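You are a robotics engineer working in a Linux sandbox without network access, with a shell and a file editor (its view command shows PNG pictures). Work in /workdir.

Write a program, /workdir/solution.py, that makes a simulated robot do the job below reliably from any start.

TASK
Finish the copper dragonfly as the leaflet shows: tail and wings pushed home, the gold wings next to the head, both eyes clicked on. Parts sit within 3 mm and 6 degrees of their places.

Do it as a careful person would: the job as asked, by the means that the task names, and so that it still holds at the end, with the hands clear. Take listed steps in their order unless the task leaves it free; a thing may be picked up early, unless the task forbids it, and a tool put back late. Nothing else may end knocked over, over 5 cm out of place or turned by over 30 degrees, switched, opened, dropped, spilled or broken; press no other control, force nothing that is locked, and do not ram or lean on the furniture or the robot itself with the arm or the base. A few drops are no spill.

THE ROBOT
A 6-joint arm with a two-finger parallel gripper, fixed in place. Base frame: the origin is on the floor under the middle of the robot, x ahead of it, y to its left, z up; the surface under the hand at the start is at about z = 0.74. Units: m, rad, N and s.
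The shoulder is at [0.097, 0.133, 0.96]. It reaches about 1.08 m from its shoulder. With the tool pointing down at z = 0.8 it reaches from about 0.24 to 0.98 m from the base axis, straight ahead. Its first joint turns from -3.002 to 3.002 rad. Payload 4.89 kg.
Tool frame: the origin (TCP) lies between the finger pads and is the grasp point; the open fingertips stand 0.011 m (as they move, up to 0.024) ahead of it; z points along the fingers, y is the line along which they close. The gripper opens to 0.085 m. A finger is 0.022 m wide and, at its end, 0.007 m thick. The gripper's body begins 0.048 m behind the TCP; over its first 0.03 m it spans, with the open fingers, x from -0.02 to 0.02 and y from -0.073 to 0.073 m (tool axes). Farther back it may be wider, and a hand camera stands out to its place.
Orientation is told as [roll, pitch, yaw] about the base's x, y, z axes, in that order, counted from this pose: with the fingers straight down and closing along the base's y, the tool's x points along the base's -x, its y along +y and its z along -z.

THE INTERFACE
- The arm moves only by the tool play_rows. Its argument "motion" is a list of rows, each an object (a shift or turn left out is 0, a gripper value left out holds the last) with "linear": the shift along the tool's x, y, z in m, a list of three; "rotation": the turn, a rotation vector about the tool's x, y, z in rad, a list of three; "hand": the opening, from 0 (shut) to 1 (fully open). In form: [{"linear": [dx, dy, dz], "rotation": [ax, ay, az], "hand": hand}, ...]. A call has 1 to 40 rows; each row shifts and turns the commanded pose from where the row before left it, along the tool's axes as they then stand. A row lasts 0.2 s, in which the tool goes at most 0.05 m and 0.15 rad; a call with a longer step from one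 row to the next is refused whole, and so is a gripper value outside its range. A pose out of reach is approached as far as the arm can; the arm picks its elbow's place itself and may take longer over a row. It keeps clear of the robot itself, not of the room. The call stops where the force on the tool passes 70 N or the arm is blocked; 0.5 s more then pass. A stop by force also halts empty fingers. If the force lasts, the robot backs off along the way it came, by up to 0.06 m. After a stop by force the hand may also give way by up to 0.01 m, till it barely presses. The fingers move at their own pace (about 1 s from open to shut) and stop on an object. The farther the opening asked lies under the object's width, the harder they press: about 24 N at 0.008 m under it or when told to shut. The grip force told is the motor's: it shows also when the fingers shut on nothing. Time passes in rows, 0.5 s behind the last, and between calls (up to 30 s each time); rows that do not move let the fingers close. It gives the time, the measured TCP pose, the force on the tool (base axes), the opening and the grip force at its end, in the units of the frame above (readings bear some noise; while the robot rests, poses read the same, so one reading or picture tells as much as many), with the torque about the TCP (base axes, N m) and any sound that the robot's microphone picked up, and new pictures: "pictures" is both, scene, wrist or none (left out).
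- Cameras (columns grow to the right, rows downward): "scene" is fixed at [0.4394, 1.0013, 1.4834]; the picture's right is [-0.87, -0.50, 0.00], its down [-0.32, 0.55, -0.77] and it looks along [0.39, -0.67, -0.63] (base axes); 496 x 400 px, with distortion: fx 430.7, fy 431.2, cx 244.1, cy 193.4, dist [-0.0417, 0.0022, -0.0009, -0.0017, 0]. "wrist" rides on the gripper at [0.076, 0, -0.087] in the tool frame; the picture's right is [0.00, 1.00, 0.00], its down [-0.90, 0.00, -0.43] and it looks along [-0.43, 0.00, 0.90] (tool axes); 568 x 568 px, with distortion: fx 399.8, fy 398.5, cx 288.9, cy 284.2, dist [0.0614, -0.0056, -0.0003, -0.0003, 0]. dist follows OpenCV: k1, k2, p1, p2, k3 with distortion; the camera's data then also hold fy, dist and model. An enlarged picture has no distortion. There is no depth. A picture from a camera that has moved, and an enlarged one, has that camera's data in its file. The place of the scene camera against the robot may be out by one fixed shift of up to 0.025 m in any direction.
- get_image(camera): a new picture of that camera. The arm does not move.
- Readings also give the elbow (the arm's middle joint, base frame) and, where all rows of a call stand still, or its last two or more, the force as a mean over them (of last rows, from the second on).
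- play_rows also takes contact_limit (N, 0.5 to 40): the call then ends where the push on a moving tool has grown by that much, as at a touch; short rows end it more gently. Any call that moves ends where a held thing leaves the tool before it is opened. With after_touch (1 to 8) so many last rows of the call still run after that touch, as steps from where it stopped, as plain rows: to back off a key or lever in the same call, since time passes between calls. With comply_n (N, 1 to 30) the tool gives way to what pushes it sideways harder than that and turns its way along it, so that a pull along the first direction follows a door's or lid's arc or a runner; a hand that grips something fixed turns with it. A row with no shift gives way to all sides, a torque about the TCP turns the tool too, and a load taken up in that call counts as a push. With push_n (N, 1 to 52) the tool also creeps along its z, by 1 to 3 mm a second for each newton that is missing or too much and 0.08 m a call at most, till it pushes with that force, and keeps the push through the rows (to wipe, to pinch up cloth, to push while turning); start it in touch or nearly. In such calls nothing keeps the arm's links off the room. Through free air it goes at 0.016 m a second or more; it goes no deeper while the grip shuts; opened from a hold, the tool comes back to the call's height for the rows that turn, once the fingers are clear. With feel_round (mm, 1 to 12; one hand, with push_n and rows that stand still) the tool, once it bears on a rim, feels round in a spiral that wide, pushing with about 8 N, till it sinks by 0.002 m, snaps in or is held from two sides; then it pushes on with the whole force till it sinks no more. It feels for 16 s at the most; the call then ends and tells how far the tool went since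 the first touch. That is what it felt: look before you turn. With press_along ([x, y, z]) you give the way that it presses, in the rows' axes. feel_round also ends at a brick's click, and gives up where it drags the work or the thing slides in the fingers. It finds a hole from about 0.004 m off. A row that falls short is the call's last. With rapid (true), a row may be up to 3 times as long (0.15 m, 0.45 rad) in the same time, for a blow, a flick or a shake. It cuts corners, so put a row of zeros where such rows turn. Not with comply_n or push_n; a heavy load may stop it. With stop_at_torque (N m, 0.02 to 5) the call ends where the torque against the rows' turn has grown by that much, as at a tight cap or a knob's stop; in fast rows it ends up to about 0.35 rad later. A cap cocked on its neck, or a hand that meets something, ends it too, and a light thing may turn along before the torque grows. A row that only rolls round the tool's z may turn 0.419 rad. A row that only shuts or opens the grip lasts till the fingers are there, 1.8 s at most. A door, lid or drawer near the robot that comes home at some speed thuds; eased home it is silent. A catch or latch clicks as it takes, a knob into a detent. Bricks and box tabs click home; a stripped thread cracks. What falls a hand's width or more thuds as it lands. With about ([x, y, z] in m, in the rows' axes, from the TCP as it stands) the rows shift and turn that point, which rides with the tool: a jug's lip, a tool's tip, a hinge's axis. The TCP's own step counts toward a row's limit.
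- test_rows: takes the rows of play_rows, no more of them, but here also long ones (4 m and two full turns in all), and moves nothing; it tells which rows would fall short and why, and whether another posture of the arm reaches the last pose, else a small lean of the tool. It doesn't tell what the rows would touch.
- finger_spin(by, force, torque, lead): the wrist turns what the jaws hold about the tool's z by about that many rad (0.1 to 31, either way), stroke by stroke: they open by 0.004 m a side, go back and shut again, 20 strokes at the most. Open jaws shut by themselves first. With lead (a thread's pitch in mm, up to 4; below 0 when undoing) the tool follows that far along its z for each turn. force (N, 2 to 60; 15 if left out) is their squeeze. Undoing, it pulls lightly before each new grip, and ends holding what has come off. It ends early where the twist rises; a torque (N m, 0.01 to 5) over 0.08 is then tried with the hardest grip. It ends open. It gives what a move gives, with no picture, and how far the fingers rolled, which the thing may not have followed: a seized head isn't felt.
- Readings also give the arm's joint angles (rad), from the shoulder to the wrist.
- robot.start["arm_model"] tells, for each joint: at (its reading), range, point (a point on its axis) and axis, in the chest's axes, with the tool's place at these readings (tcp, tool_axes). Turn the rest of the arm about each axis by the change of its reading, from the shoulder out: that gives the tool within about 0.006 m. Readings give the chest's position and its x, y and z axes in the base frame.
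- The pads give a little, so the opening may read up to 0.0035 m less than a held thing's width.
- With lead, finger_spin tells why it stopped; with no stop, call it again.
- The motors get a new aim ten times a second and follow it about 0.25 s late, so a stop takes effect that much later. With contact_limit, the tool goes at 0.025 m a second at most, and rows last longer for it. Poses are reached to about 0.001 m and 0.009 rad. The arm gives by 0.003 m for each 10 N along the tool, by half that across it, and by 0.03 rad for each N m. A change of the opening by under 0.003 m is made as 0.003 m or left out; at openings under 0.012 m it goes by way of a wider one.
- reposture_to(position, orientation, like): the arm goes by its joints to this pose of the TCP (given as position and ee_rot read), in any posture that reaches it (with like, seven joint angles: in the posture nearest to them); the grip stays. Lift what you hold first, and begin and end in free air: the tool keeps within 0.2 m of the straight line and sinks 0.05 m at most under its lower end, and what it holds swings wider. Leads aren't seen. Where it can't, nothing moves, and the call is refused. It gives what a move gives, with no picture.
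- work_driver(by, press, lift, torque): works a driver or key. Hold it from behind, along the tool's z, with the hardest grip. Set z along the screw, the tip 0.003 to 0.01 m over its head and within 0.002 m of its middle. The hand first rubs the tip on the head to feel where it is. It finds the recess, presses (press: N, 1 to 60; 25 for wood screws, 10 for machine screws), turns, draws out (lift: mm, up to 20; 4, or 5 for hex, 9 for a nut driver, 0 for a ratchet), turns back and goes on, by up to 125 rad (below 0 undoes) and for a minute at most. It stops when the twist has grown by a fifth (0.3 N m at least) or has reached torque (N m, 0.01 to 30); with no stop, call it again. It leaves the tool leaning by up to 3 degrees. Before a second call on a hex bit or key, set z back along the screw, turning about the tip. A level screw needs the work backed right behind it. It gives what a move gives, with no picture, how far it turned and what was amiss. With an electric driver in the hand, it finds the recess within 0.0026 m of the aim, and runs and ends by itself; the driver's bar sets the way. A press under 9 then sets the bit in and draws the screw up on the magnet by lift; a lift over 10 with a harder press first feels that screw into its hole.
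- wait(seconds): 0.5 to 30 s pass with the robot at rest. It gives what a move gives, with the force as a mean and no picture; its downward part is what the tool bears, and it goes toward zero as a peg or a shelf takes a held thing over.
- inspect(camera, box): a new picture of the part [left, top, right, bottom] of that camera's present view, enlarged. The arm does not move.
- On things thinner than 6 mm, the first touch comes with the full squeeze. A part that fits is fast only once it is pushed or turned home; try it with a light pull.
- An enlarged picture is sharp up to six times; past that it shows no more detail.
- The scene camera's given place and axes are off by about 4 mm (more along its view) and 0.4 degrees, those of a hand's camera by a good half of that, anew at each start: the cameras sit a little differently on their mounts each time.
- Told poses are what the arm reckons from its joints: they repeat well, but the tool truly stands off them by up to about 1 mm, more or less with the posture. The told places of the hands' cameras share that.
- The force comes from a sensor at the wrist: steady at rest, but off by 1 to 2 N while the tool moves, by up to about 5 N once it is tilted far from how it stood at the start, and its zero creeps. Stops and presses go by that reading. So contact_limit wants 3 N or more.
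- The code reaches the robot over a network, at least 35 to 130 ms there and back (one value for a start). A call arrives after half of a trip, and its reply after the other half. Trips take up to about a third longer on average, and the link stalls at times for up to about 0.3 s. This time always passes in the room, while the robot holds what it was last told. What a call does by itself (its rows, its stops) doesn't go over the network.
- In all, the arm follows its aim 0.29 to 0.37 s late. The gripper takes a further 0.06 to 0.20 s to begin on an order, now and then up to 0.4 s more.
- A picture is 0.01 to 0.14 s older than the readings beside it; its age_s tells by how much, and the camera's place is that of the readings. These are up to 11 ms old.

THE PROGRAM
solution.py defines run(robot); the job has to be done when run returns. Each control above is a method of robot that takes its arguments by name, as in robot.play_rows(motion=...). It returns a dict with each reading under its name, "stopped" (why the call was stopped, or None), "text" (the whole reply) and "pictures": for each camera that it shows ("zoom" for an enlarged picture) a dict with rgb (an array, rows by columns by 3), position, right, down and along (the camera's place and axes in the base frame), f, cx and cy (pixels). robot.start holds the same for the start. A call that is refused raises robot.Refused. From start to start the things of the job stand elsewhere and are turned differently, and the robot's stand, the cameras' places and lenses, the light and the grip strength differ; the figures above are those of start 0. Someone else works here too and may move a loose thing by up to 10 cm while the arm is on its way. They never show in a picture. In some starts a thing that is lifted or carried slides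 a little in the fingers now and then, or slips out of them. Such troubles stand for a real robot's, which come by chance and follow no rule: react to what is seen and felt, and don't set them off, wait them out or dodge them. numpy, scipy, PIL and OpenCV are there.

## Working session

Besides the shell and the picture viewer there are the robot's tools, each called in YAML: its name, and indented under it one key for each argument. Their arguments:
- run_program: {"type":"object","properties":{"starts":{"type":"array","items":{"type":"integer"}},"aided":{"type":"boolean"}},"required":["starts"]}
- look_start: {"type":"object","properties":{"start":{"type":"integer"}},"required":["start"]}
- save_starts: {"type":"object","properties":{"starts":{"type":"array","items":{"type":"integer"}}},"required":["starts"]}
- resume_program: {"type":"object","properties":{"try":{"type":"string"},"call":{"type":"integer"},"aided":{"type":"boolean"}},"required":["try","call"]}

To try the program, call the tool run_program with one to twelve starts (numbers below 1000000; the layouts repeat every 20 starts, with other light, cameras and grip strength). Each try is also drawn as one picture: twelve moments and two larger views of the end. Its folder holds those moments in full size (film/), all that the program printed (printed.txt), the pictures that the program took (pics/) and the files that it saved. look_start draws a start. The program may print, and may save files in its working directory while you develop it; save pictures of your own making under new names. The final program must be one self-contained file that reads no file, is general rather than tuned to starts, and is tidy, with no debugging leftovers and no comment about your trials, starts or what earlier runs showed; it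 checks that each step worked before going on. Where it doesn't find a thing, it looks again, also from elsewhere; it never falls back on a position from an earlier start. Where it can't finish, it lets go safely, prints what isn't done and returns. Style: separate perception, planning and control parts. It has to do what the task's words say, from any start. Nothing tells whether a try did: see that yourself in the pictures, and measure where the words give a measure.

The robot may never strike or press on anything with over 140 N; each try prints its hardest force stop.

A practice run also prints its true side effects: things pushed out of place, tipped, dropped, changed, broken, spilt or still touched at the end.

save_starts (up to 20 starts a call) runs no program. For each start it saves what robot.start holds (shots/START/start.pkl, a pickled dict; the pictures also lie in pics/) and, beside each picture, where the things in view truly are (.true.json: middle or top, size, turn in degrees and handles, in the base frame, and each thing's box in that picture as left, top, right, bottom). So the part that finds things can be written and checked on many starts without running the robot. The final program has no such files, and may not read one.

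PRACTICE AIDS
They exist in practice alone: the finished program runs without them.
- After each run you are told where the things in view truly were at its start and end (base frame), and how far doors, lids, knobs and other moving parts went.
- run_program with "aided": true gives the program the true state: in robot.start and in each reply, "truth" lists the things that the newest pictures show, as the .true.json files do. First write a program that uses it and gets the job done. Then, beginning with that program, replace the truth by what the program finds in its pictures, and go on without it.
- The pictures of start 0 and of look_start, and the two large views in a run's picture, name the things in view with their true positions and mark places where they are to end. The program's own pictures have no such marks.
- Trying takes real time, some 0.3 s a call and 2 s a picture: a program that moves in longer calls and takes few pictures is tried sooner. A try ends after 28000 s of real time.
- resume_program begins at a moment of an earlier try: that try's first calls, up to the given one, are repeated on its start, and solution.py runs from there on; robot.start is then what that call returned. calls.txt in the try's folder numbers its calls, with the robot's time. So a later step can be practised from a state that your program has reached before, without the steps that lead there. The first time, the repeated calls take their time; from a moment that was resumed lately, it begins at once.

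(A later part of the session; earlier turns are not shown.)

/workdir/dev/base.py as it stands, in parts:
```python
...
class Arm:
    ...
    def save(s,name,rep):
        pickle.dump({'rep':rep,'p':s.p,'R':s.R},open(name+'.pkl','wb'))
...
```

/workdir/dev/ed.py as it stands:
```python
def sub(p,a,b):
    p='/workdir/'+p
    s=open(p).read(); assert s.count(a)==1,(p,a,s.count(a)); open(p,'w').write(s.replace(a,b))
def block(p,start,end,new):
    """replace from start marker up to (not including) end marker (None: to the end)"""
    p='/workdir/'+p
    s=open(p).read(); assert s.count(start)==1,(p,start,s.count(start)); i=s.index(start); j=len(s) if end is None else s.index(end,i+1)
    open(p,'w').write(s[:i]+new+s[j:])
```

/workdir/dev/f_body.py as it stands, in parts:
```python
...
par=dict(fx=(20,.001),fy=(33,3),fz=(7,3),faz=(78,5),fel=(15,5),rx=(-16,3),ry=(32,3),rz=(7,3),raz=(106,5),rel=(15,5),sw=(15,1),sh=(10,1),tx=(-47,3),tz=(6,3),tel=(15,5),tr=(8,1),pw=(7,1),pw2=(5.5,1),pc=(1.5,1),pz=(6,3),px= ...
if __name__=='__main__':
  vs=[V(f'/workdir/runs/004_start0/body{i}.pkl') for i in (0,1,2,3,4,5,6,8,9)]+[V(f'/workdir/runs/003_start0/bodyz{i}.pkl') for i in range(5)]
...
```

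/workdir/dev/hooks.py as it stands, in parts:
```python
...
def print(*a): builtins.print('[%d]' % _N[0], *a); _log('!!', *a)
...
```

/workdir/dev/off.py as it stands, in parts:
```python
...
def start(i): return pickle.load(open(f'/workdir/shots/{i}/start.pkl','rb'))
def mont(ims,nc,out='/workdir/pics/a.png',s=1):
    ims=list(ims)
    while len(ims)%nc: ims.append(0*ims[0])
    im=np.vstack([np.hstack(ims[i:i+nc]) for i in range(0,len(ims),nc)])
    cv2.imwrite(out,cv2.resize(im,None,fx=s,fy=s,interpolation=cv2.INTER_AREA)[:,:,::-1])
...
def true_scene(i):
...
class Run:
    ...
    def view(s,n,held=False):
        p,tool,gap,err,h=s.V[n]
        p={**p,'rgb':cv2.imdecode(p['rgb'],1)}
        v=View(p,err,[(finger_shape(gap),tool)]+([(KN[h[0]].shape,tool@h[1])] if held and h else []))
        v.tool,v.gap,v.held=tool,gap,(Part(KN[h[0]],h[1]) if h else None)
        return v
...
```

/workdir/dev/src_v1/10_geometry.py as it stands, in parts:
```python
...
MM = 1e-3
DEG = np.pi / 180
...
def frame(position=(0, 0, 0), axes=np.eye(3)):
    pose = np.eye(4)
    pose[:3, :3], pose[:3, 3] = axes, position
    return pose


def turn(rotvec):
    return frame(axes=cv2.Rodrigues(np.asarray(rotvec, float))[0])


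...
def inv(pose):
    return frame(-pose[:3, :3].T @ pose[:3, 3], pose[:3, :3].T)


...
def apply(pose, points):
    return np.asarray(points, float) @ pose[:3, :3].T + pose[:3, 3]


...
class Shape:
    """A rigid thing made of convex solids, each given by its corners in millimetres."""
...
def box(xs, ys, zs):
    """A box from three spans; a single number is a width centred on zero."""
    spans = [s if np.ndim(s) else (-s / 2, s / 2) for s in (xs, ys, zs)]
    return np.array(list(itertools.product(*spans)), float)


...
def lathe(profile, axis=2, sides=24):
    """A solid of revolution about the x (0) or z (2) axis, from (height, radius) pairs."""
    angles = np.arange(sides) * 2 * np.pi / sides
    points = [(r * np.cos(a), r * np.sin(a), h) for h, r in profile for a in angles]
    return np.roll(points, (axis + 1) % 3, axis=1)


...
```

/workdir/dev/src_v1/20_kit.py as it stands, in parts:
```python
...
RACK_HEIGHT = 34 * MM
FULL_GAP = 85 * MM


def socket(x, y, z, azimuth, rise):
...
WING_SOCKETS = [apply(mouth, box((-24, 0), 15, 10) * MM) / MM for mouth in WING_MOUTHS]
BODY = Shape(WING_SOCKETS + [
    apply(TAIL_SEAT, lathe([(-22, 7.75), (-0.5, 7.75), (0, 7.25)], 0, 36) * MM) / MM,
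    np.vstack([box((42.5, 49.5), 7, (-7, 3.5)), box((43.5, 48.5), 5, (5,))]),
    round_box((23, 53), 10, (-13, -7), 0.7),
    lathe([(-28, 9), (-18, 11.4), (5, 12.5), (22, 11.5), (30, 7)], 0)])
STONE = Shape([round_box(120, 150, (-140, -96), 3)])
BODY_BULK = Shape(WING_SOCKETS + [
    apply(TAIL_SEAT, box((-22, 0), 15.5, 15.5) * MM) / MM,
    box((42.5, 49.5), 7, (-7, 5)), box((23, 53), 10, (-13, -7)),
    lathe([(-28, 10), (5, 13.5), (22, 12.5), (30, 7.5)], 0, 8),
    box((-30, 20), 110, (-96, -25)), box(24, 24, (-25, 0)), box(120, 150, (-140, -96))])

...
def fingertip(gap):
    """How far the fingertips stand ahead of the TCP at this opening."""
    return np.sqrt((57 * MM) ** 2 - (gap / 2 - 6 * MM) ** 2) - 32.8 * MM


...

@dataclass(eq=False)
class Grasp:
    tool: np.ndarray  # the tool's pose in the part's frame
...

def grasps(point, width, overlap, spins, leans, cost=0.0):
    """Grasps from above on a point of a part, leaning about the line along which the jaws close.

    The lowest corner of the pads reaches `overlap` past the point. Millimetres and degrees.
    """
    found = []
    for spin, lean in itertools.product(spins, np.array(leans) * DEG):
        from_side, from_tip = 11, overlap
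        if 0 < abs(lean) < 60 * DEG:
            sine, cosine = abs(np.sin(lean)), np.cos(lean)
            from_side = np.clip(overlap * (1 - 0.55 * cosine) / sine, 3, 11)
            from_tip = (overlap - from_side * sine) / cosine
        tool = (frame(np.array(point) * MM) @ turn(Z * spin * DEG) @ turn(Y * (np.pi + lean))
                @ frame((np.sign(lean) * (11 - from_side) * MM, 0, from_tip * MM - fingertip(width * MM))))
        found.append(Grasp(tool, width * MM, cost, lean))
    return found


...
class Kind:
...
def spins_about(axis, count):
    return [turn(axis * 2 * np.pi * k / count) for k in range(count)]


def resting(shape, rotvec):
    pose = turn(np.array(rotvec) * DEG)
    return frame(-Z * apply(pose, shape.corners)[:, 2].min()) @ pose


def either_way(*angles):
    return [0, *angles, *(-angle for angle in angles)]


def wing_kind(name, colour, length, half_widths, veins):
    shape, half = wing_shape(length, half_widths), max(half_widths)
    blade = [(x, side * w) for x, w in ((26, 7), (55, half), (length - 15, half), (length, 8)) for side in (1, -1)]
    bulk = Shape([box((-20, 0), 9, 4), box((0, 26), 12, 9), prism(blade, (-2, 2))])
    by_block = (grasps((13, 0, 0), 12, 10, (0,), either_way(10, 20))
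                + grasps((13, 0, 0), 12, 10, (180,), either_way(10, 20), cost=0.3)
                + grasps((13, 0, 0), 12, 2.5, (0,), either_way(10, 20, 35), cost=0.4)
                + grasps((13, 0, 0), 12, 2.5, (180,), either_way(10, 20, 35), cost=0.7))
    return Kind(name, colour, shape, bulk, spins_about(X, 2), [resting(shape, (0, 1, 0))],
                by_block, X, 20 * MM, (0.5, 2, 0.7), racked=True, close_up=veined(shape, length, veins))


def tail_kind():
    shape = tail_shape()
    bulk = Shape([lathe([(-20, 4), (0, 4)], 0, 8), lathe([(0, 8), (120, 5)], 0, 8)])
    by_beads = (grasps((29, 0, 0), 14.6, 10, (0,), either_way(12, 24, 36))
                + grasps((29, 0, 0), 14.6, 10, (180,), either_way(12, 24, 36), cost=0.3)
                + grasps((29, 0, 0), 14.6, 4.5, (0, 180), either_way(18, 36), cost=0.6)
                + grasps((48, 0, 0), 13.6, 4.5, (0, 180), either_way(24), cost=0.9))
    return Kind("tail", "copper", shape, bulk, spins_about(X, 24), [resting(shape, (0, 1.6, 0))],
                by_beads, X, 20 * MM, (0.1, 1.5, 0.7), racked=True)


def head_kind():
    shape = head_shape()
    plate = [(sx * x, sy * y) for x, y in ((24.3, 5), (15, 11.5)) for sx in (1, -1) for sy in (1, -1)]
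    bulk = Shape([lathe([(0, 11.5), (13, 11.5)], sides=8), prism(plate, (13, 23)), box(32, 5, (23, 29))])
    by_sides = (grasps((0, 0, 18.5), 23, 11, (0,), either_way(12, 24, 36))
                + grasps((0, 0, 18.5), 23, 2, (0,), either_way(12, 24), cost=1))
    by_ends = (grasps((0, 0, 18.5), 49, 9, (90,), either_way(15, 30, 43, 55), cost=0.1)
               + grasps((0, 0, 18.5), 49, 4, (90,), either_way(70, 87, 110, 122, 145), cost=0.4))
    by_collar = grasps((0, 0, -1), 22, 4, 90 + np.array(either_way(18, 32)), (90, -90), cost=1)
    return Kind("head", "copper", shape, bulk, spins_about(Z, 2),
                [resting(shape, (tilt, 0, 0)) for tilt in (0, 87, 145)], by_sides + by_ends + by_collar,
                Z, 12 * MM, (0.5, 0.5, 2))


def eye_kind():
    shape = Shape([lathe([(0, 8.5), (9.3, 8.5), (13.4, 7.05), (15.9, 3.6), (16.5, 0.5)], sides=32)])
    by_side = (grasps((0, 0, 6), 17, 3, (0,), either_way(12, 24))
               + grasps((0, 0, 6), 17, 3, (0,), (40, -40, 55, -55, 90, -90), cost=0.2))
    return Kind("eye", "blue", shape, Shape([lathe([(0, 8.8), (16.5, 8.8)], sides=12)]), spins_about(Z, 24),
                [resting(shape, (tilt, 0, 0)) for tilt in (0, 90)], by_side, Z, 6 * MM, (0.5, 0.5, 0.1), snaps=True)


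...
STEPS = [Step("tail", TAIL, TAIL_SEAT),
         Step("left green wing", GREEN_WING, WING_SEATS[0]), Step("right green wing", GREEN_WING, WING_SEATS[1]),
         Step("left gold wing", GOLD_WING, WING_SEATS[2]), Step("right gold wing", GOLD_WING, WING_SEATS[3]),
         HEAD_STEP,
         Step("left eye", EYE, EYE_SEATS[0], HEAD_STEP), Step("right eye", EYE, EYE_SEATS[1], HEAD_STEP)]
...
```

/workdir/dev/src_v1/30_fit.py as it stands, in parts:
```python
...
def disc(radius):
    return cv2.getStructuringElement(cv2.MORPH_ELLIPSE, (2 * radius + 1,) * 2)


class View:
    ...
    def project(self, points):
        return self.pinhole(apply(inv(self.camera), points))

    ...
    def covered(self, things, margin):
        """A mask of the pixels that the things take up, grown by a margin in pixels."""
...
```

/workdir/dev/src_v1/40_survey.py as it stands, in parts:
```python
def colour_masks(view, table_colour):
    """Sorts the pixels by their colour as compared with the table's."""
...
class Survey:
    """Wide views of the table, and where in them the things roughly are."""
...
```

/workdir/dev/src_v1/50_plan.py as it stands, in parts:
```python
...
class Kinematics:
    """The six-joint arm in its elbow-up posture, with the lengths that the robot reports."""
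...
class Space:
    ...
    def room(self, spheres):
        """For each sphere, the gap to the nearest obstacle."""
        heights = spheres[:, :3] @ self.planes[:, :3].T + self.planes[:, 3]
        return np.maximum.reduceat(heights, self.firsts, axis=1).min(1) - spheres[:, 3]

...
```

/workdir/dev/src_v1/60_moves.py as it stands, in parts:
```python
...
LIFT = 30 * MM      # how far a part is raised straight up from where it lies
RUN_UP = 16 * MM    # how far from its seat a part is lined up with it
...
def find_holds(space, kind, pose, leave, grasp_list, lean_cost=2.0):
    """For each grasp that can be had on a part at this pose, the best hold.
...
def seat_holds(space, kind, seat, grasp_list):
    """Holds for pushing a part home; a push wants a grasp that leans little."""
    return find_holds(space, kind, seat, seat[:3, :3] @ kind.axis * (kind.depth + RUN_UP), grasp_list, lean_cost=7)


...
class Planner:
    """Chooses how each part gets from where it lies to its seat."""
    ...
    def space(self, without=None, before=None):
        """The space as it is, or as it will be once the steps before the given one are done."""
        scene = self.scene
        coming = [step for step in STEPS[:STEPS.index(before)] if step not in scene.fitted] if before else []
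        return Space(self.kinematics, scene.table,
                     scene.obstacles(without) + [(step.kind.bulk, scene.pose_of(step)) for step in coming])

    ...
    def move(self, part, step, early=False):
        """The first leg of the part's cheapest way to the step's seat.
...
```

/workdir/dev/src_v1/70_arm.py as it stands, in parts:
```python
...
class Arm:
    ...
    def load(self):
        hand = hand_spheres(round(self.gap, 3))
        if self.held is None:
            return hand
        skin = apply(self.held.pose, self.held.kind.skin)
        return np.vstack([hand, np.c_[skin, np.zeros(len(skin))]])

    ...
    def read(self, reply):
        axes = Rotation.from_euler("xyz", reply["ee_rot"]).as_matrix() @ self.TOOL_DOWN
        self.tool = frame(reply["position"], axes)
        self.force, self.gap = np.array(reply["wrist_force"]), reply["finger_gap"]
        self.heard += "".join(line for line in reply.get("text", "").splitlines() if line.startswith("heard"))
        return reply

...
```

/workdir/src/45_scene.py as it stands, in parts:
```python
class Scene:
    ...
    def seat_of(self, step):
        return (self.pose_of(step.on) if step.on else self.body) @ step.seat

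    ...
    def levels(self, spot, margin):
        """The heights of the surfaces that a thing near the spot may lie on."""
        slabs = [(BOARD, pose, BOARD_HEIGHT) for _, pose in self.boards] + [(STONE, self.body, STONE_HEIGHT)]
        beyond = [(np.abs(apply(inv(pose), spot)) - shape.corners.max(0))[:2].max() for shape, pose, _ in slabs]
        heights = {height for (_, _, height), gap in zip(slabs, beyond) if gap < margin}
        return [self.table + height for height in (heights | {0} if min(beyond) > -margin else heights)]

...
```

View /workdir/pics/a.png

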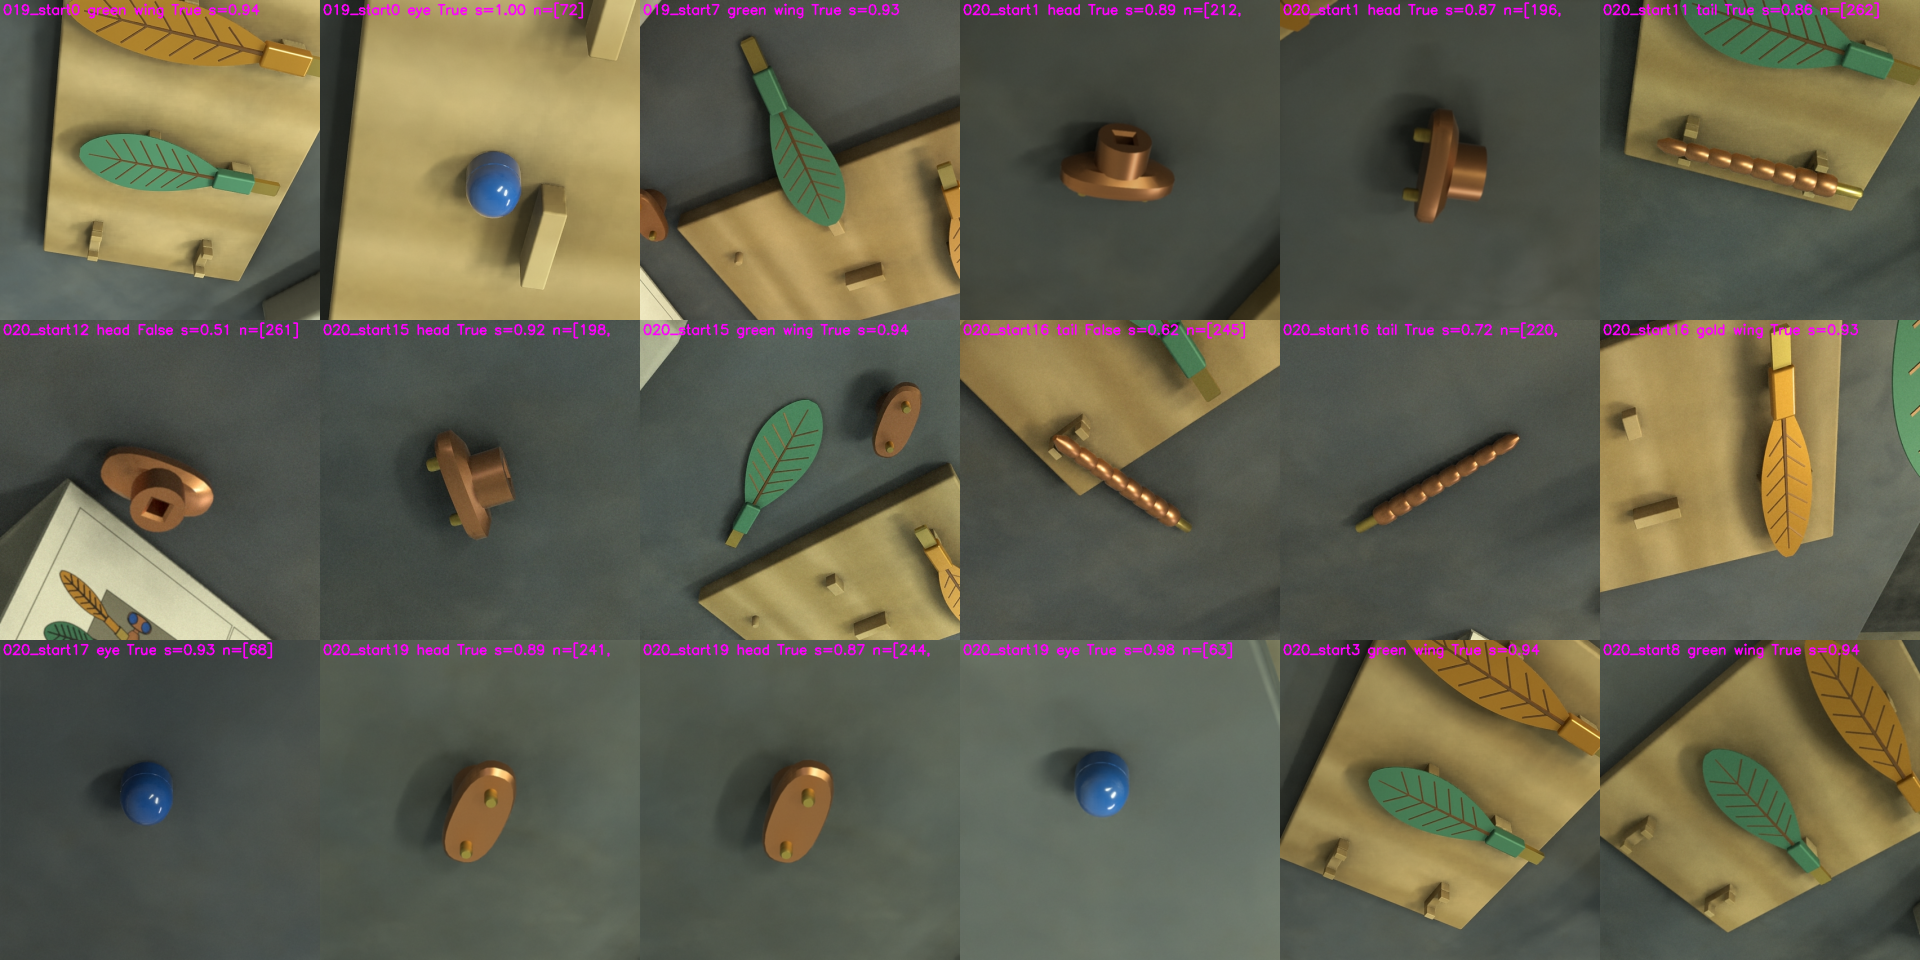

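```bash
cd /workdir && cat > /tmp/v.py <<'E'
exec(open('/workdir/dev/off.py').read())
r=Run('020_start15')
print(sorted(k for k in r.V if k>320))
ims=[r.view(n).rgb for n in (335,337,361,363)]
r2=Run('020_start16')
ks=sorted(r2.V)[:10]; print(ks)
ims+=[r2.view(ks[8]).rgb, r2.view(ks[7]).rgb]
mont(ims,3,s=0.9)
E
python /tmp/v.py; cat dev/t6.py; nproc; grep -h "  body False" runs/020_start*/log.txt runs/019_start*/log.txt | cut -c1-60
```

```text
[321, 323, 325, 327, 329, 331, 333, 335, 337, 339, 341, 343, 345, 347, 349, 351, 353, 355, 357, 359, 361, 363, 365, 367, 369, 373, 375, 377, 379, 381, 383, 385, 387, 389, 391, 393, 395, 397, 399, 401, 403, 405, 407, 409, 411, 413, 415, 417, 419, 421, 423, 425, 427, 429, 431, 433]
[3, 5, 7, 9, 11, 13, 15, 17, 19, 21]
exec(open('/workdir/dev/off.py').read())
def d(m):
    if m.pick is None: return 'NONE'
    return '%d/%.1f%s'%(m.part.kind.grasps.index(m.pick.grasp),m.cost,'>(%.2f %.2f)'%tuple(m.stopover.pose[:2,3]) if m.stopover else '')
for i in map(int,sys.argv[1:]):
    sc=true_scene(i); pl=Planner(Kinematics(start(i)),sc); t0=time.time(); o=[]
    for k in (HEAD,EYE):
        for n in range(4):
            ms=[m for m in pl.moves(k,True) if m.stopover]
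            if not ms: break
            o.append('early '+k.name+' '+d(ms[0])); ms[0].part.pose=ms[0].stopover.pose
    for st in STEPS:
        for n in range(3):
            m=pl.moves(st.kind)[0]; o.append(st.kind.name[:2]+' '+d(m))
            if not m.stopover: break
            m.part.pose=m.stopover.pose
        sc.loose.remove(m.part); sc.fitted[st]=inv(sc.body)@sc.seat_of(st)
    print(i,' | '.join(o),'%.0fs'%(time.time()-t0),flush=True)
2
[210]   body False s=0.66 n=[34] x1 [0. 0. 0.] [0. 0. 0.]
[153]   body False s=0.72 n=[29] x1 [0. 0. 0.] [0. 0. 0.]
[185]   body False s=0.74 n=[35] x1 [0. 0. 0.] [0. 0. 0.]
```

View /workdir/pics/a.png

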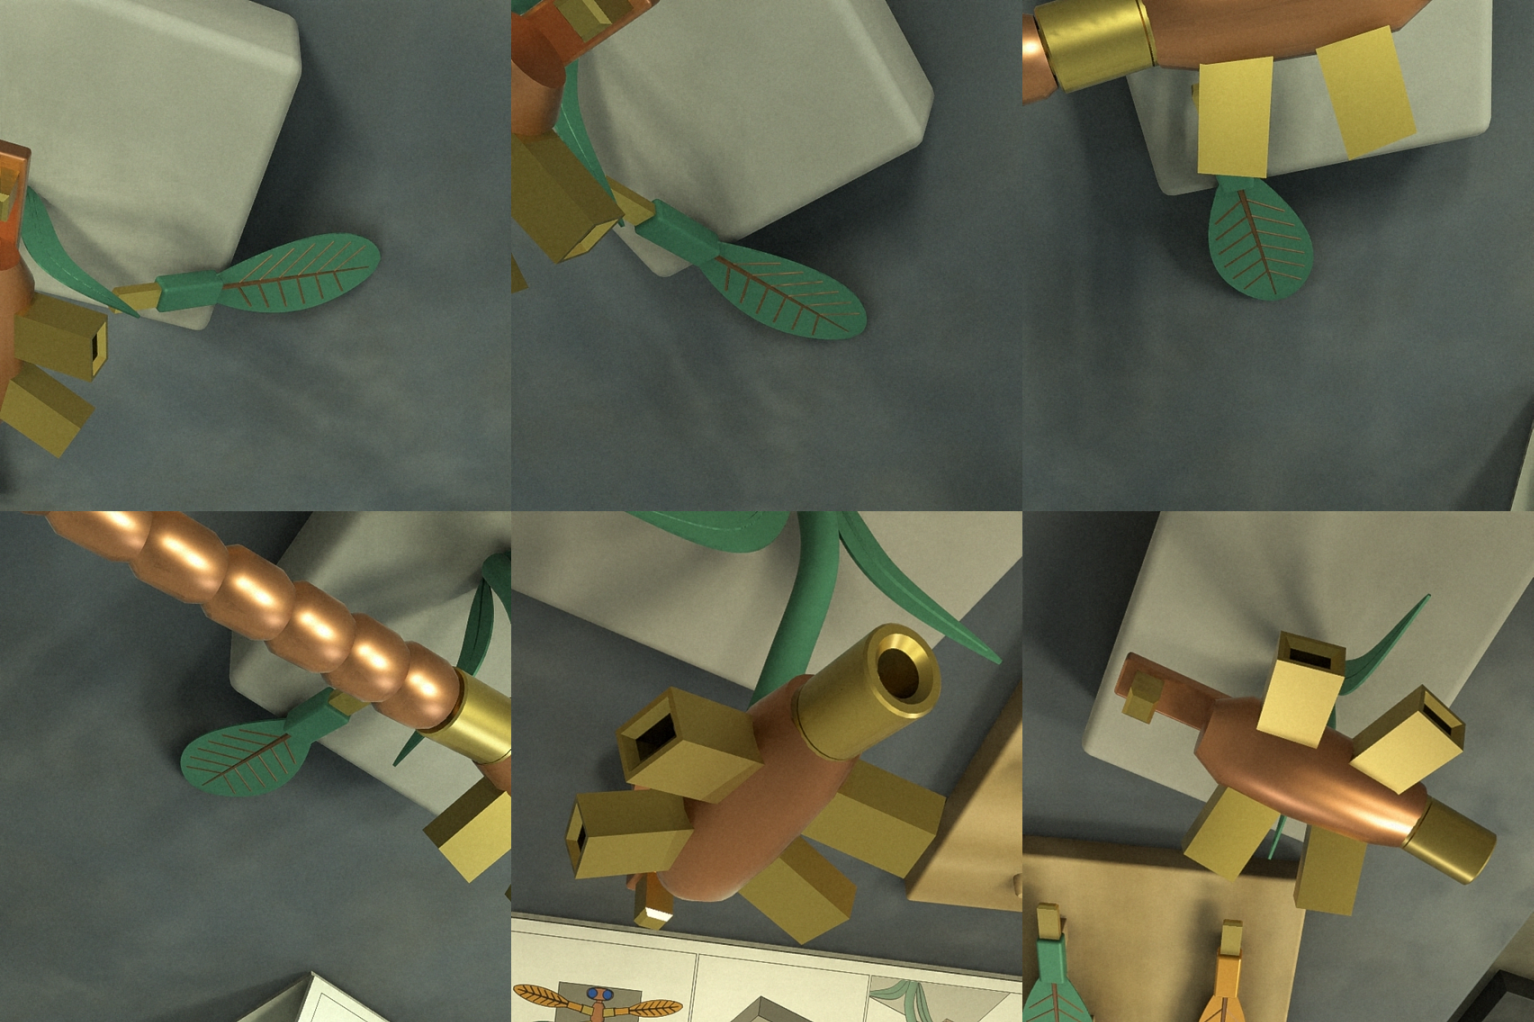

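```bash
cd /workdir && cp -r src dev/src_v2 && cat > /tmp/v.py <<'E'
exec(open('/workdir/dev/off.py').read())
G=np.stack(np.meshgrid(np.arange(-70,70,1.5),np.arange(-80,80,1.5),np.arange(-96,0,1.5),indexing='ij'),-1)*MM
P=G.reshape(-1,3); hit=np.zeros(len(P)); seen=np.zeros(len(P))
for name in ('020_start16','020_start2','020_start3','020_start6','020_start8','020_start11'):
    r=Run(name); ks=sorted(r.V)
    tc=Survey([r.view(k) for k in ks[:6]],0.74).table_colour
    body=[f for f in r.F if f[0]=='tb'][0][4]
    for k in ks[:10]:
        v=r.view(k); m=colour_masks(v,tc)['green'].astype(np.float32)
        op=(~v.covered([(BODY,body)]+v.hand,3)).astype(np.float32)
        px=v.project(apply(body,P)).astype(np.float32).reshape(G.shape[0]*G.shape[1],-1,2)
        hit+=cv2.remap(cv2.dilate(m,disc(2))*op,px,None,cv2.INTER_LINEAR).ravel(); seen+=cv2.remap(op,px,None,cv2.INTER_LINEAR).ravel()
S=(hit/(seen+2)).reshape(G.shape[:3]); np.save('/tmp/reed.npy',S)
import matplotlib; matplotlib.use('Agg'); import matplotlib.pyplot as plt
f,a=plt.subplots(1,3,figsize=(16,6))
a[0].imshow(S.max(2).T,origin='lower',extent=(-70,70,-80,80),vmin=.3);a[1].imshow(S.max(1).T,origin='lower',extent=(-70,70,-96,0),vmin=.3);a[2].imshow(S.max(0).T,origin='lower',extent=(-80,80,-96,0),vmin=.3)
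for x in a:x.grid()
plt.tight_layout();plt.savefig('/workdir/pics/a.png',dpi=80)
E
python /tmp/v.py
```

```text
Traceback (most recent call last):
  File "/tmp/v.py", line 14, in <module>
    import matplotlib; matplotlib.use('Agg'); import matplotlib.pyplot as plt
    ^^^^^^^^^^^^^^^^^
ModuleNotFoundError: No module named 'matplotlib'
```

View /workdir/pics/a.png

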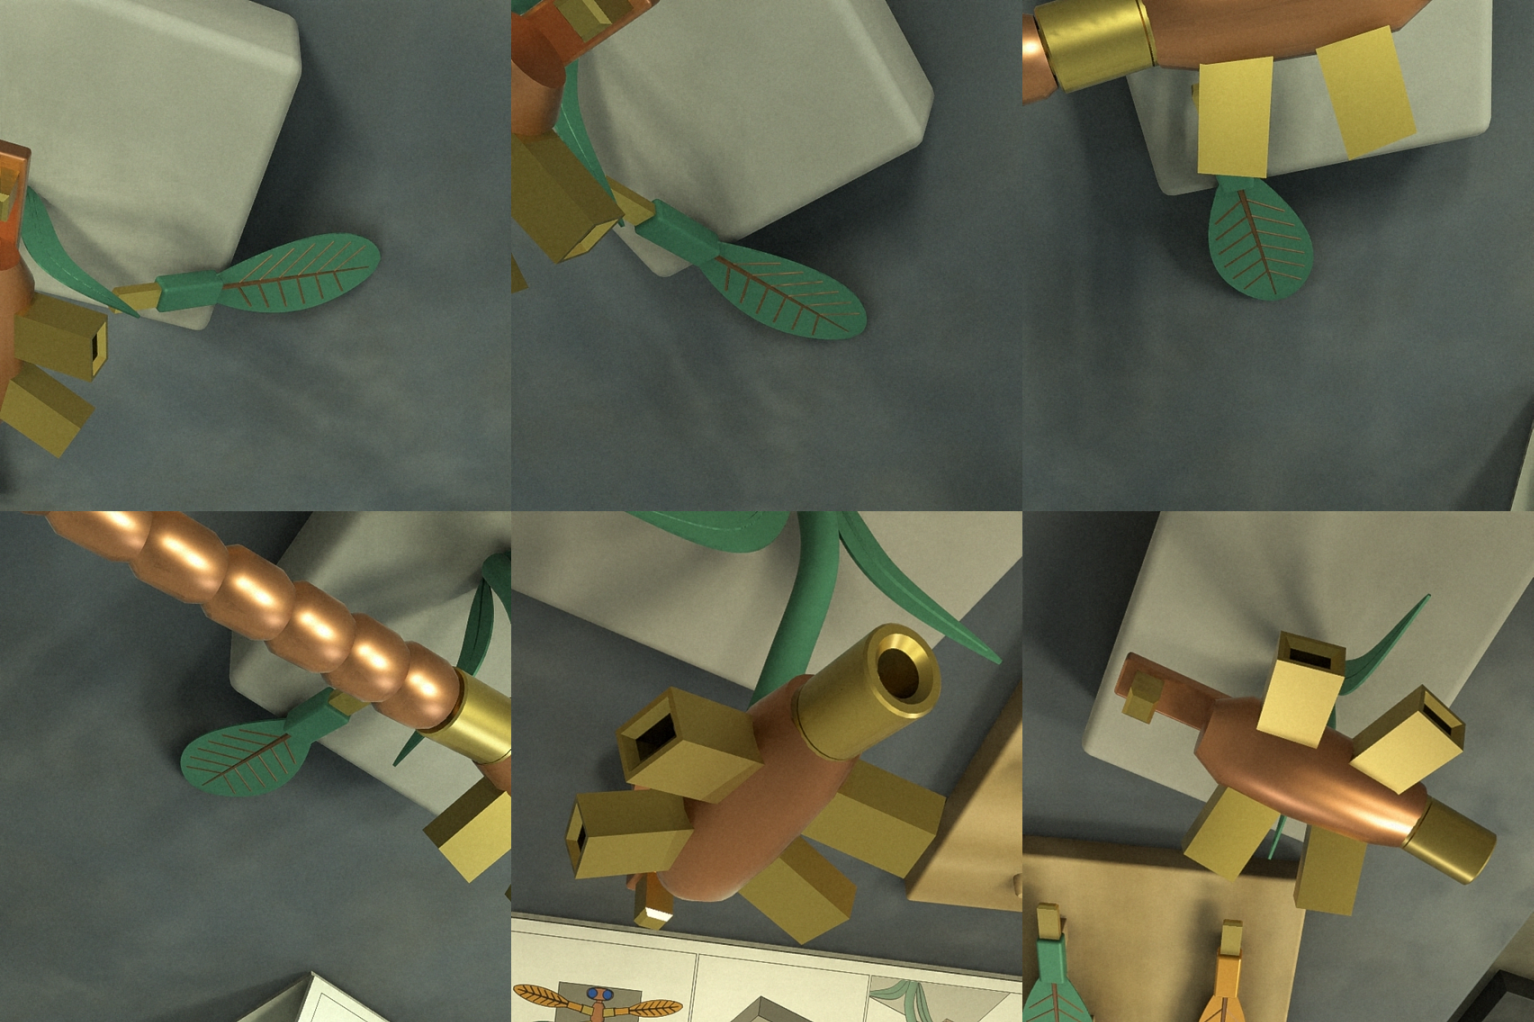

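```bash
cd /workdir && cat > /tmp/w.py <<'E'
import numpy as np,cv2
S=np.load('/tmp/reed.npy'); xs=np.arange(-70,70,1.5); ys=np.arange(-80,80,1.5); zs=np.arange(-96,0,1.5)
for k in range(0,len(zs),5):
    m=(S[:,:,k]>0.72).astype(np.uint8); n,l,st,c=cv2.connectedComponentsWithStats(m)
    print(zs[k],[(xs[s[1]],xs[s[1]+s[3]-1],ys[s[0]],ys[s[0]+s[2]-1]) for s in st[1:]].__repr__().replace('np.float64',''))
E
python /tmp/w.py | tr -d '()'
```

```text
-96.0 [-14.5, -10.0, 8.5, 14.5]
-88.5 [-16.0, -8.5, 4.0, 19.0]
-81.0 [-16.0, -8.5, -0.5, 22.0]
-73.5 [-17.5, -7.0, -3.5, 26.5]
-66.0 [-17.5, -7.0, 5.5, 19.0, -16.0, -8.5, -8.0, 2.5, -14.5, -14.5, 23.5, 23.5, -13.0, -13.0, 26.5, 29.5]
-58.5 [-17.5, -5.5, 7.0, 16.0, -16.0, -10.0, -12.5, -3.5]
-51.0 [-16.0, -5.5, 5.5, 16.0]
-43.5 [-11.5, -4.0, 4.0, 13.0]
-36.0 [-7.0, -4.0, 8.5, 11.5, -4.0, -4.0, 4.0, 4.0]
-28.5 []
-21.0 []
-13.5 []
-6.0 []
```

```bash
cd /workdir && cat > /tmp/w.py <<'E'
import numpy as np,cv2
S=np.load('/tmp/reed.npy')
def im(a,x0,y0):
    a=cv2.resize(np.clip((a.T[::-1]-.3)/.7*255,0,255).astype(np.uint8),None,fx=6,fy=6,interpolation=cv2.INTER_NEAREST); a=cv2.applyColorMap(a,cv2.COLORMAP_JET)
    for x in range(-80,81,20):
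        u=int((x-x0)*4); cv2.line(a,(u,0),(u,999),(255,255,255)); cv2.putText(a,str(x),(u+2,12),0,.45,(255,255,255))
    for z in range(-80,1,20):
        v=a.shape[0]-int((z-y0)*4); cv2.line(a,(0,v),(999,v),(255,255,255)); cv2.putText(a,str(z),(2,v-2),0,.45,(255,255,255))
    return a
cv2.imwrite('/workdir/pics/a.png',np.hstack([im(S.max(1),-70,-96),im(S[30:45].max(0),-80,-96)]))
E
python /tmp/w.py
```

```text
(no output)
```

View /workdir/pics/a.png

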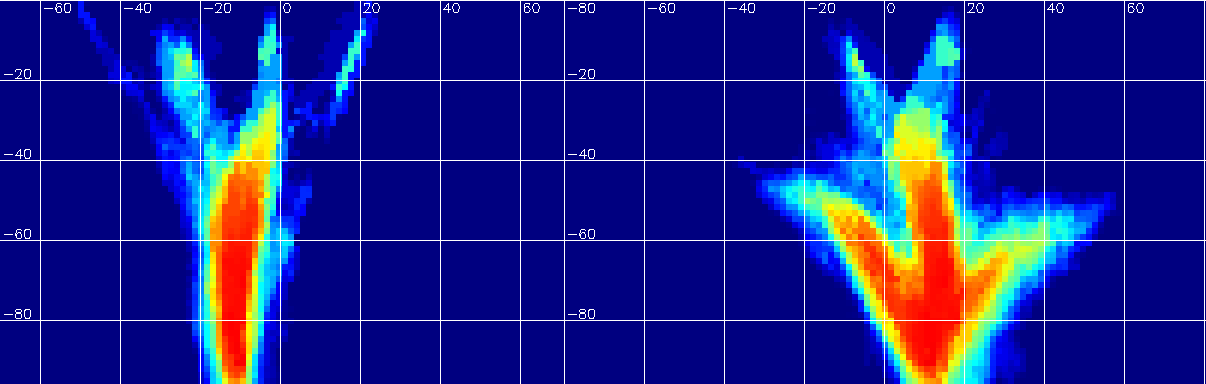

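```bash
cd /workdir && cat > /tmp/e.py <<'E'
exec(open('dev/ed.py').read())
K='src/20_kit.py'
sub(K,'''BODY_BULK = Shape(WING_SOCKETS + [''','''REED = Shape([np.vstack([box((-19, -5), (5, 19), (-96,)), box((-20, -6), (-41,), (-41,)), box((-19, -5), (61,), (-49,))]),
              np.vstack([box((-18, -4), (4, 18), (-50,)), box(14, 14, (-10,))])])
BODY_BULK = Shape(WING_SOCKETS + [solid / MM for solid in REED.solids] + [''')
sub(K,'''    lathe([(-28, 10), (5, 13.5), (22, 12.5), (30, 7.5)], 0, 8),
    box((-30, 20), 110, (-96, -25)), box(24, 24, (-25, 0)), box(120, 150, (-140, -96))])''','''    lathe([(-28, 10), (5, 13.5), (22, 12.5), (30, 7.5)], 0, 8), box(120, 150, (-140, -96))])''')
block(K,'def grasps(','@dataclass(eq=False)\nclass Kind','''def grasps(point, width, overlap, spins, leans, cost=0.0, tipped=(0,)):
    """Grasps from above on a point of a part, leaning about the line along which the jaws close.

    The part may lie `tipped` over about that line. The lowest corner of the pads reaches `overlap`
    past the point. Millimetres and degrees.
    """
    found = []
    for spin, tip, lean in itertools.product(spins, np.array(tipped) * DEG, np.array(leans) * DEG):
        sine, cosine = abs(np.sin(lean)), np.cos(lean)
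        from_side = np.clip(overlap * (1 - 0.62 * cosine) / max(sine, 1e-3), 3, 11)
        from_tip = (overlap - from_side * sine) / cosine
        tool = (frame(np.array(point) * MM) @ turn(Z * spin * DEG) @ turn(Y * (np.pi + tip + lean))
                @ frame((np.sign(lean) * (11 - from_side) * MM, 0, from_tip * MM - fingertip(width * MM))))
        found.append(Grasp(tool, width * MM, cost, tip + lean))
    return found


''')
sub(K,'''    by_block = (grasps((13, 0, 0), 12, 10, (0,), either_way(10, 20))
                + grasps((13, 0, 0), 12, 10, (180,), either_way(10, 20), cost=0.3)
                + grasps((13, 0, 0), 12, 2.5, (0,), either_way(10, 20, 35), cost=0.4)
                + grasps((13, 0, 0), 12, 2.5, (180,), either_way(10, 20, 35), cost=0.7))
    return Kind(name, colour, shape, bulk, spins_about(X, 2), [resting(shape, (0, 1, 0))],
                by_block, X,''','''    by_block = (grasps((13, 0, 0), 12, 10, (0,), either_way(10, 20))
                + grasps((13, 0, 0), 12, 10, (180,), either_way(10, 20), cost=0.3)
                + grasps((13, 0, 0), 12, 3, (0,), either_way(10, 20, 35), cost=0.8)
                + grasps((13, 0, 0), 12, 3, (180,), either_way(10, 20, 35), cost=1.1))
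    in_need = (grasps((13, 0, 1.5), 12, 4.5, (0, 180), (50, -50, 65, -65), cost=2)
               + grasps((-10, 0, 2), 9, 5.5, (0, 180), either_way(25, 50), cost=MAKESHIFT))
    on_edge = [replace(grasp, tool=turn(X * np.pi / 2) @ grasp.tool)
               for x, width, overlap in ((13, 9, 4), (length / 2, 2, -4), (length - 25, 2, 0))
               for grasp in grasps((x, 0, 0), width, overlap, (0, 180), (0,), MAKESHIFT, either_way(25))]
    return Kind(name, colour, shape, bulk, spins_about(X, 2), [resting(shape, (0, 1, 0))],
                by_block + in_need + on_edge, X,''')
sub(K,'''    return Kind("tail", "copper", shape, bulk, spins_about(X, 24), [resting(shape, (0, 1.6, 0))],
                by_beads, X,''','''    in_need = [grasp for x, width, overlap in ((-10, 8, 5), (10, 15.6, 6), (50, 13.2, 5), (80, 11.6, 4), (105, 10, 3.5))
               for grasp in grasps((x, 0, 0), width, overlap, (0, 180), either_way(25, 50), cost=MAKESHIFT)]
    return Kind("tail", "copper", shape, bulk, spins_about(X, 24), [resting(shape, (0, 1.6, 0))],
                by_beads + in_need, X,''')
sub(K,'grasps((29, 0, 0), 14.6, 4.5, (0, 180), either_way(18, 36), cost=0.6)','grasps((29, 0, 0), 14.6, 5.5, (0, 180), either_way(18, 36), cost=0.8)')
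sub(K,'grasps((48, 0, 0), 13.6, 4.5, (0, 180), either_way(24), cost=0.9)','grasps((48, 0, 0), 13.6, 5, (0, 180), either_way(24), cost=1.1)')
block(K,'    by_sides = (','def eye_kind','''    by_sides = (grasps((0, 0, 18.5), 23, 12, (0,), either_way(12, 24, 36, 50))
                + grasps((0, 0, 18.5), 23, 3, (0,), either_way(12, 24), cost=2)
                + grasps((0, 0, 18.5), 23, 6, (0,), either_way(20, 40), cost=0.2, tipped=(180,)))
    by_ends = (grasps((0, 0, 18.5), 49, 12, (90,), either_way(15, 30, 44, 58), cost=0.1)
               + grasps((0, 0, 18.5), 49, 9.5, (90,), either_way(15, 30, 44, 55), cost=0.3, tipped=(87, -87))
               + grasps((0, 0, 18.5), 49, 8, (90,), either_way(22, 42), cost=0.4, tipped=(145, -145, 180)))
    by_collar = (grasps((0, 0, 0), 22, 8, 90 + np.array(either_way(18, 32, 45)), (0,), cost=1, tipped=(90, -90))
                 + grasps((0, 0, 0), 22, 10.5, (45, 90, 135), either_way(20, 35), cost=0.8, tipped=(180,)))
    return Kind("head", "copper", shape, bulk, spins_about(Z, 2),
                [resting(shape, (tilt, 0, 0)) for tilt in (0, 87, 145, 180)], by_sides + by_ends + by_collar,
                Z, 12 * MM, (0.5, 0.5, 2))


''')
block(K,'    by_side = (grasps((0, 0, 6)','    return Kind("eye"','''    by_side = (grasps((0, 0, 6), 17, 4, (0,), either_way(12, 24))
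               + grasps((0, 0, 6), 17, 4, (0,), (40, -40, 55, -55), cost=0.2)
               + grasps((0, 0, 12), 17, 6.5, (0,), (0,), cost=0.4, tipped=(90, -90))
               + grasps((0, 0, 12.5), 17, 3.7, (0,), (0,), cost=1, tipped=(70, -70))
               + grasps((0, 0, 5), 17, 6.5, (0,), either_way(20, 40), cost=0.4, tipped=(90, -90)))
''')
sub(K,'''FULL_GAP = 85 * MM
''','''FULL_GAP = 85 * MM
MAKESHIFT = 5.0  # the cost of a grasp that serves only to fetch a part out of an awkward place
''')
M='src/60_moves.py'
sub(M,'''    return find_holds(space, kind, seat, seat[:3, :3] @ kind.axis * (kind.depth + RUN_UP), grasp_list, lean_cost=7)''','''    return find_holds(space, kind, seat, seat[:3, :3] @ kind.axis * (kind.depth + RUN_UP),
                      [grasp for grasp in grasp_list if grasp.cost < MAKESHIFT], lean_cost=7)''')
E
python /tmp/e.py
cat > dev/t7.py <<'E'
exec(open('/workdir/dev/off.py').read())
import os
def d(m):
    if m.pick is None: return 'NONE'
    return '%d/%.1f%s'%(m.part.kind.grasps.index(m.pick.grasp),m.cost,'>' if m.stopover else '')
def case(seed,which):
    rng=np.random.default_rng(seed); i=int(rng.integers(20)); sc=true_scene(i); pl=Planner(Kinematics(start(i)),sc)
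    st=STEPS[which[int(rng.integers(len(which)))]]; k=st.kind
    for s in STEPS[:STEPS.index(st)]:
        sc.loose.remove(next(p for p in sc.loose if p.kind is s.kind)); sc.fitted[s]=inv(sc.body)@sc.seat_of(s)
    part=next(p for p in sc.loose if p.kind is k); a=part.middle; b=sc.seat_of(st)[:3,3]
    while True:
        t=rng.random()**1.5; p=a+(b-a)*t+rng.normal(size=3)*.03; p[2]=0
        ri=int(rng.integers(len(k.rests))); lev=max(sc.levels(p,1e-6)); p[2]=lev
        A=turn(Z*rng.random()*6.3)@k.rests[ri]; P=frame(p-apply(A,k.shape.middle)*(1,1,0))@A
        pts=apply(P,k.skin); pts[:,2]=np.maximum(pts[:,2],lev+.001)
        if pl.space(part).room(np.c_[pts,0*pts[:,0]]).min()>0: break
    part.pose=P
    return i,st,ri,lev,part,sc,pl
if __name__=='__main__':
  which=[int(c) for c in sys.argv[1]]
  for seed in range(int(sys.argv[2]),int(sys.argv[3])):
    i,st,ri,lev,part,sc,pl=case(seed,which); t0=time.time(); o=[]; loc=(apply(inv(sc.body),part.middle)/MM)[:2].round()
    for n in range(5):
        m=pl.move(part,st); o.append(d(m))
        if not m.pick: o.append('picks %d seats %d'%(len(find_holds(pl.space(part),st.kind,part.pose,Z*LIFT,st.kind.grasps)),len(seat_holds(pl.space(part),st.kind,sc.seat_of(st),st.kind.grasps))))
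        if not m.stopover: break
        part.pose=m.stopover.pose
    print(seed,'L%d'%i,st.name,'r%d'%ri,'h%.0f'%((lev-.74)/MM),loc,' '.join(o),'%.0fs'%(time.time()-t0),flush=True)
E
export OMP_NUM_THREADS=1; (timeout 500 python dev/t7.py 5 0 20 > /tmp/a.txt & timeout 500 python dev/t7.py 67 0 16 > /tmp/b.txt; wait); cat /tmp/a.txt /tmp/b.txt
```

```text
0 L17 head r2 h0 [ 128. -118.] 30/12.6> 25/4.5 23s
1 L9 head r2 h44 [14. -4.] NONE picks 0 seats 20 25s
2 L16 head r1 h0 [126. -32.] 37/12.1> 24/4.1 18s
3 L16 head r0 h0 [153.  28.] 19/0.2 0s
4 L14 head r3 h0 [-103.   64.] NONE picks 7 seats 23 24s
5 L13 head r3 h44 [ 24. -48.] NONE picks 0 seats 16 25s
6 L8 head r2 h0 [-78. 128.] NONE picks 11 seats 9 32s
7 L18 head r1 h0 [261.  23.] 23/8.8> 19/0.2 8s
8 L14 head r1 h44 [ 42. -42.] 46/16.5> 41/4.6 21s
9 L8 head r3 h0 [-51. 155.] 32/13.5> 24/4.1 24s
10 L15 head r3 h18 [ 213. -103.] 52/14.1> 41/4.9 19s
11 L2 head r0 h44 [-49.  49.] NONE picks 0 seats 21 33s
12 L12 head r1 h0 [95. -1.] NONE picks 0 seats 16 34s
13 L17 head r3 h44 [ 42. -34.] NONE picks 0 seats 15 32s
14 L3 head r3 h0 [-32.  94.] NONE picks 0 seats 11 31s
15 L18 head r2 h0 [110.  51.] NONE picks 19 seats 20 31s
16 L10 head r2 h0 [-156.   87.] NONE picks 0 seats 19 33s
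17 L14 head r3 h0 [-130.  -10.] NONE picks 1 seats 23 25s
18 L17 head r3 h0 [  93. -113.] 32/14.8> 41/4.9 21s
19 L11 head r1 h44 [ 15. -27.] 21/4.5 9s
0 L17 right eye r1 h0 [212. -73.] 11/11.8> 0/0.0 2s
1 L9 right eye r1 h44 [10.  6.] NONE picks 0 seats 8 2s
2 L16 left eye r1 h0 [-119. -148.] NONE picks 8 seats 9 4s
3 L16 left eye r0 h0 [-106.  -96.] 1/0.5 1s
4 L14 right eye r0 h0 [-94. -70.] 3/0.5 1s
5 L13 right eye r0 h44 [52. 23.] 6/5.9 2s
6 L8 right eye r1 h0 [-308.   -2.] 11/11.4> 0/0.0 2s
7 L18 right eye r0 h44 [44. 39.] 7/9.4> 1/0.5 2s
8 L14 left eye r0 h44 [ 45. -32.] 5/5.8 1s
9 L8 right eye r1 h0 [-295.   18.] 11/11.4> 0/0.0 3s
10 L15 right eye r0 h0 [ 94. 196.] 1/0.5 1s
11 L2 left eye r0 h0 [ 28. -91.] NONE picks 0 seats 11 3s
12 L12 left eye r0 h0 [73. 22.] NONE picks 0 seats 11 3s
13 L17 right eye r1 h0 [279. -91.] 11/11.8> 0/0.0 2s
14 L3 right eye r0 h0 [-163.  -69.] 0/0.0 1s
15 L18 right eye r1 h0 [75. 90.] 11/12.1> 1/0.5 2s
```

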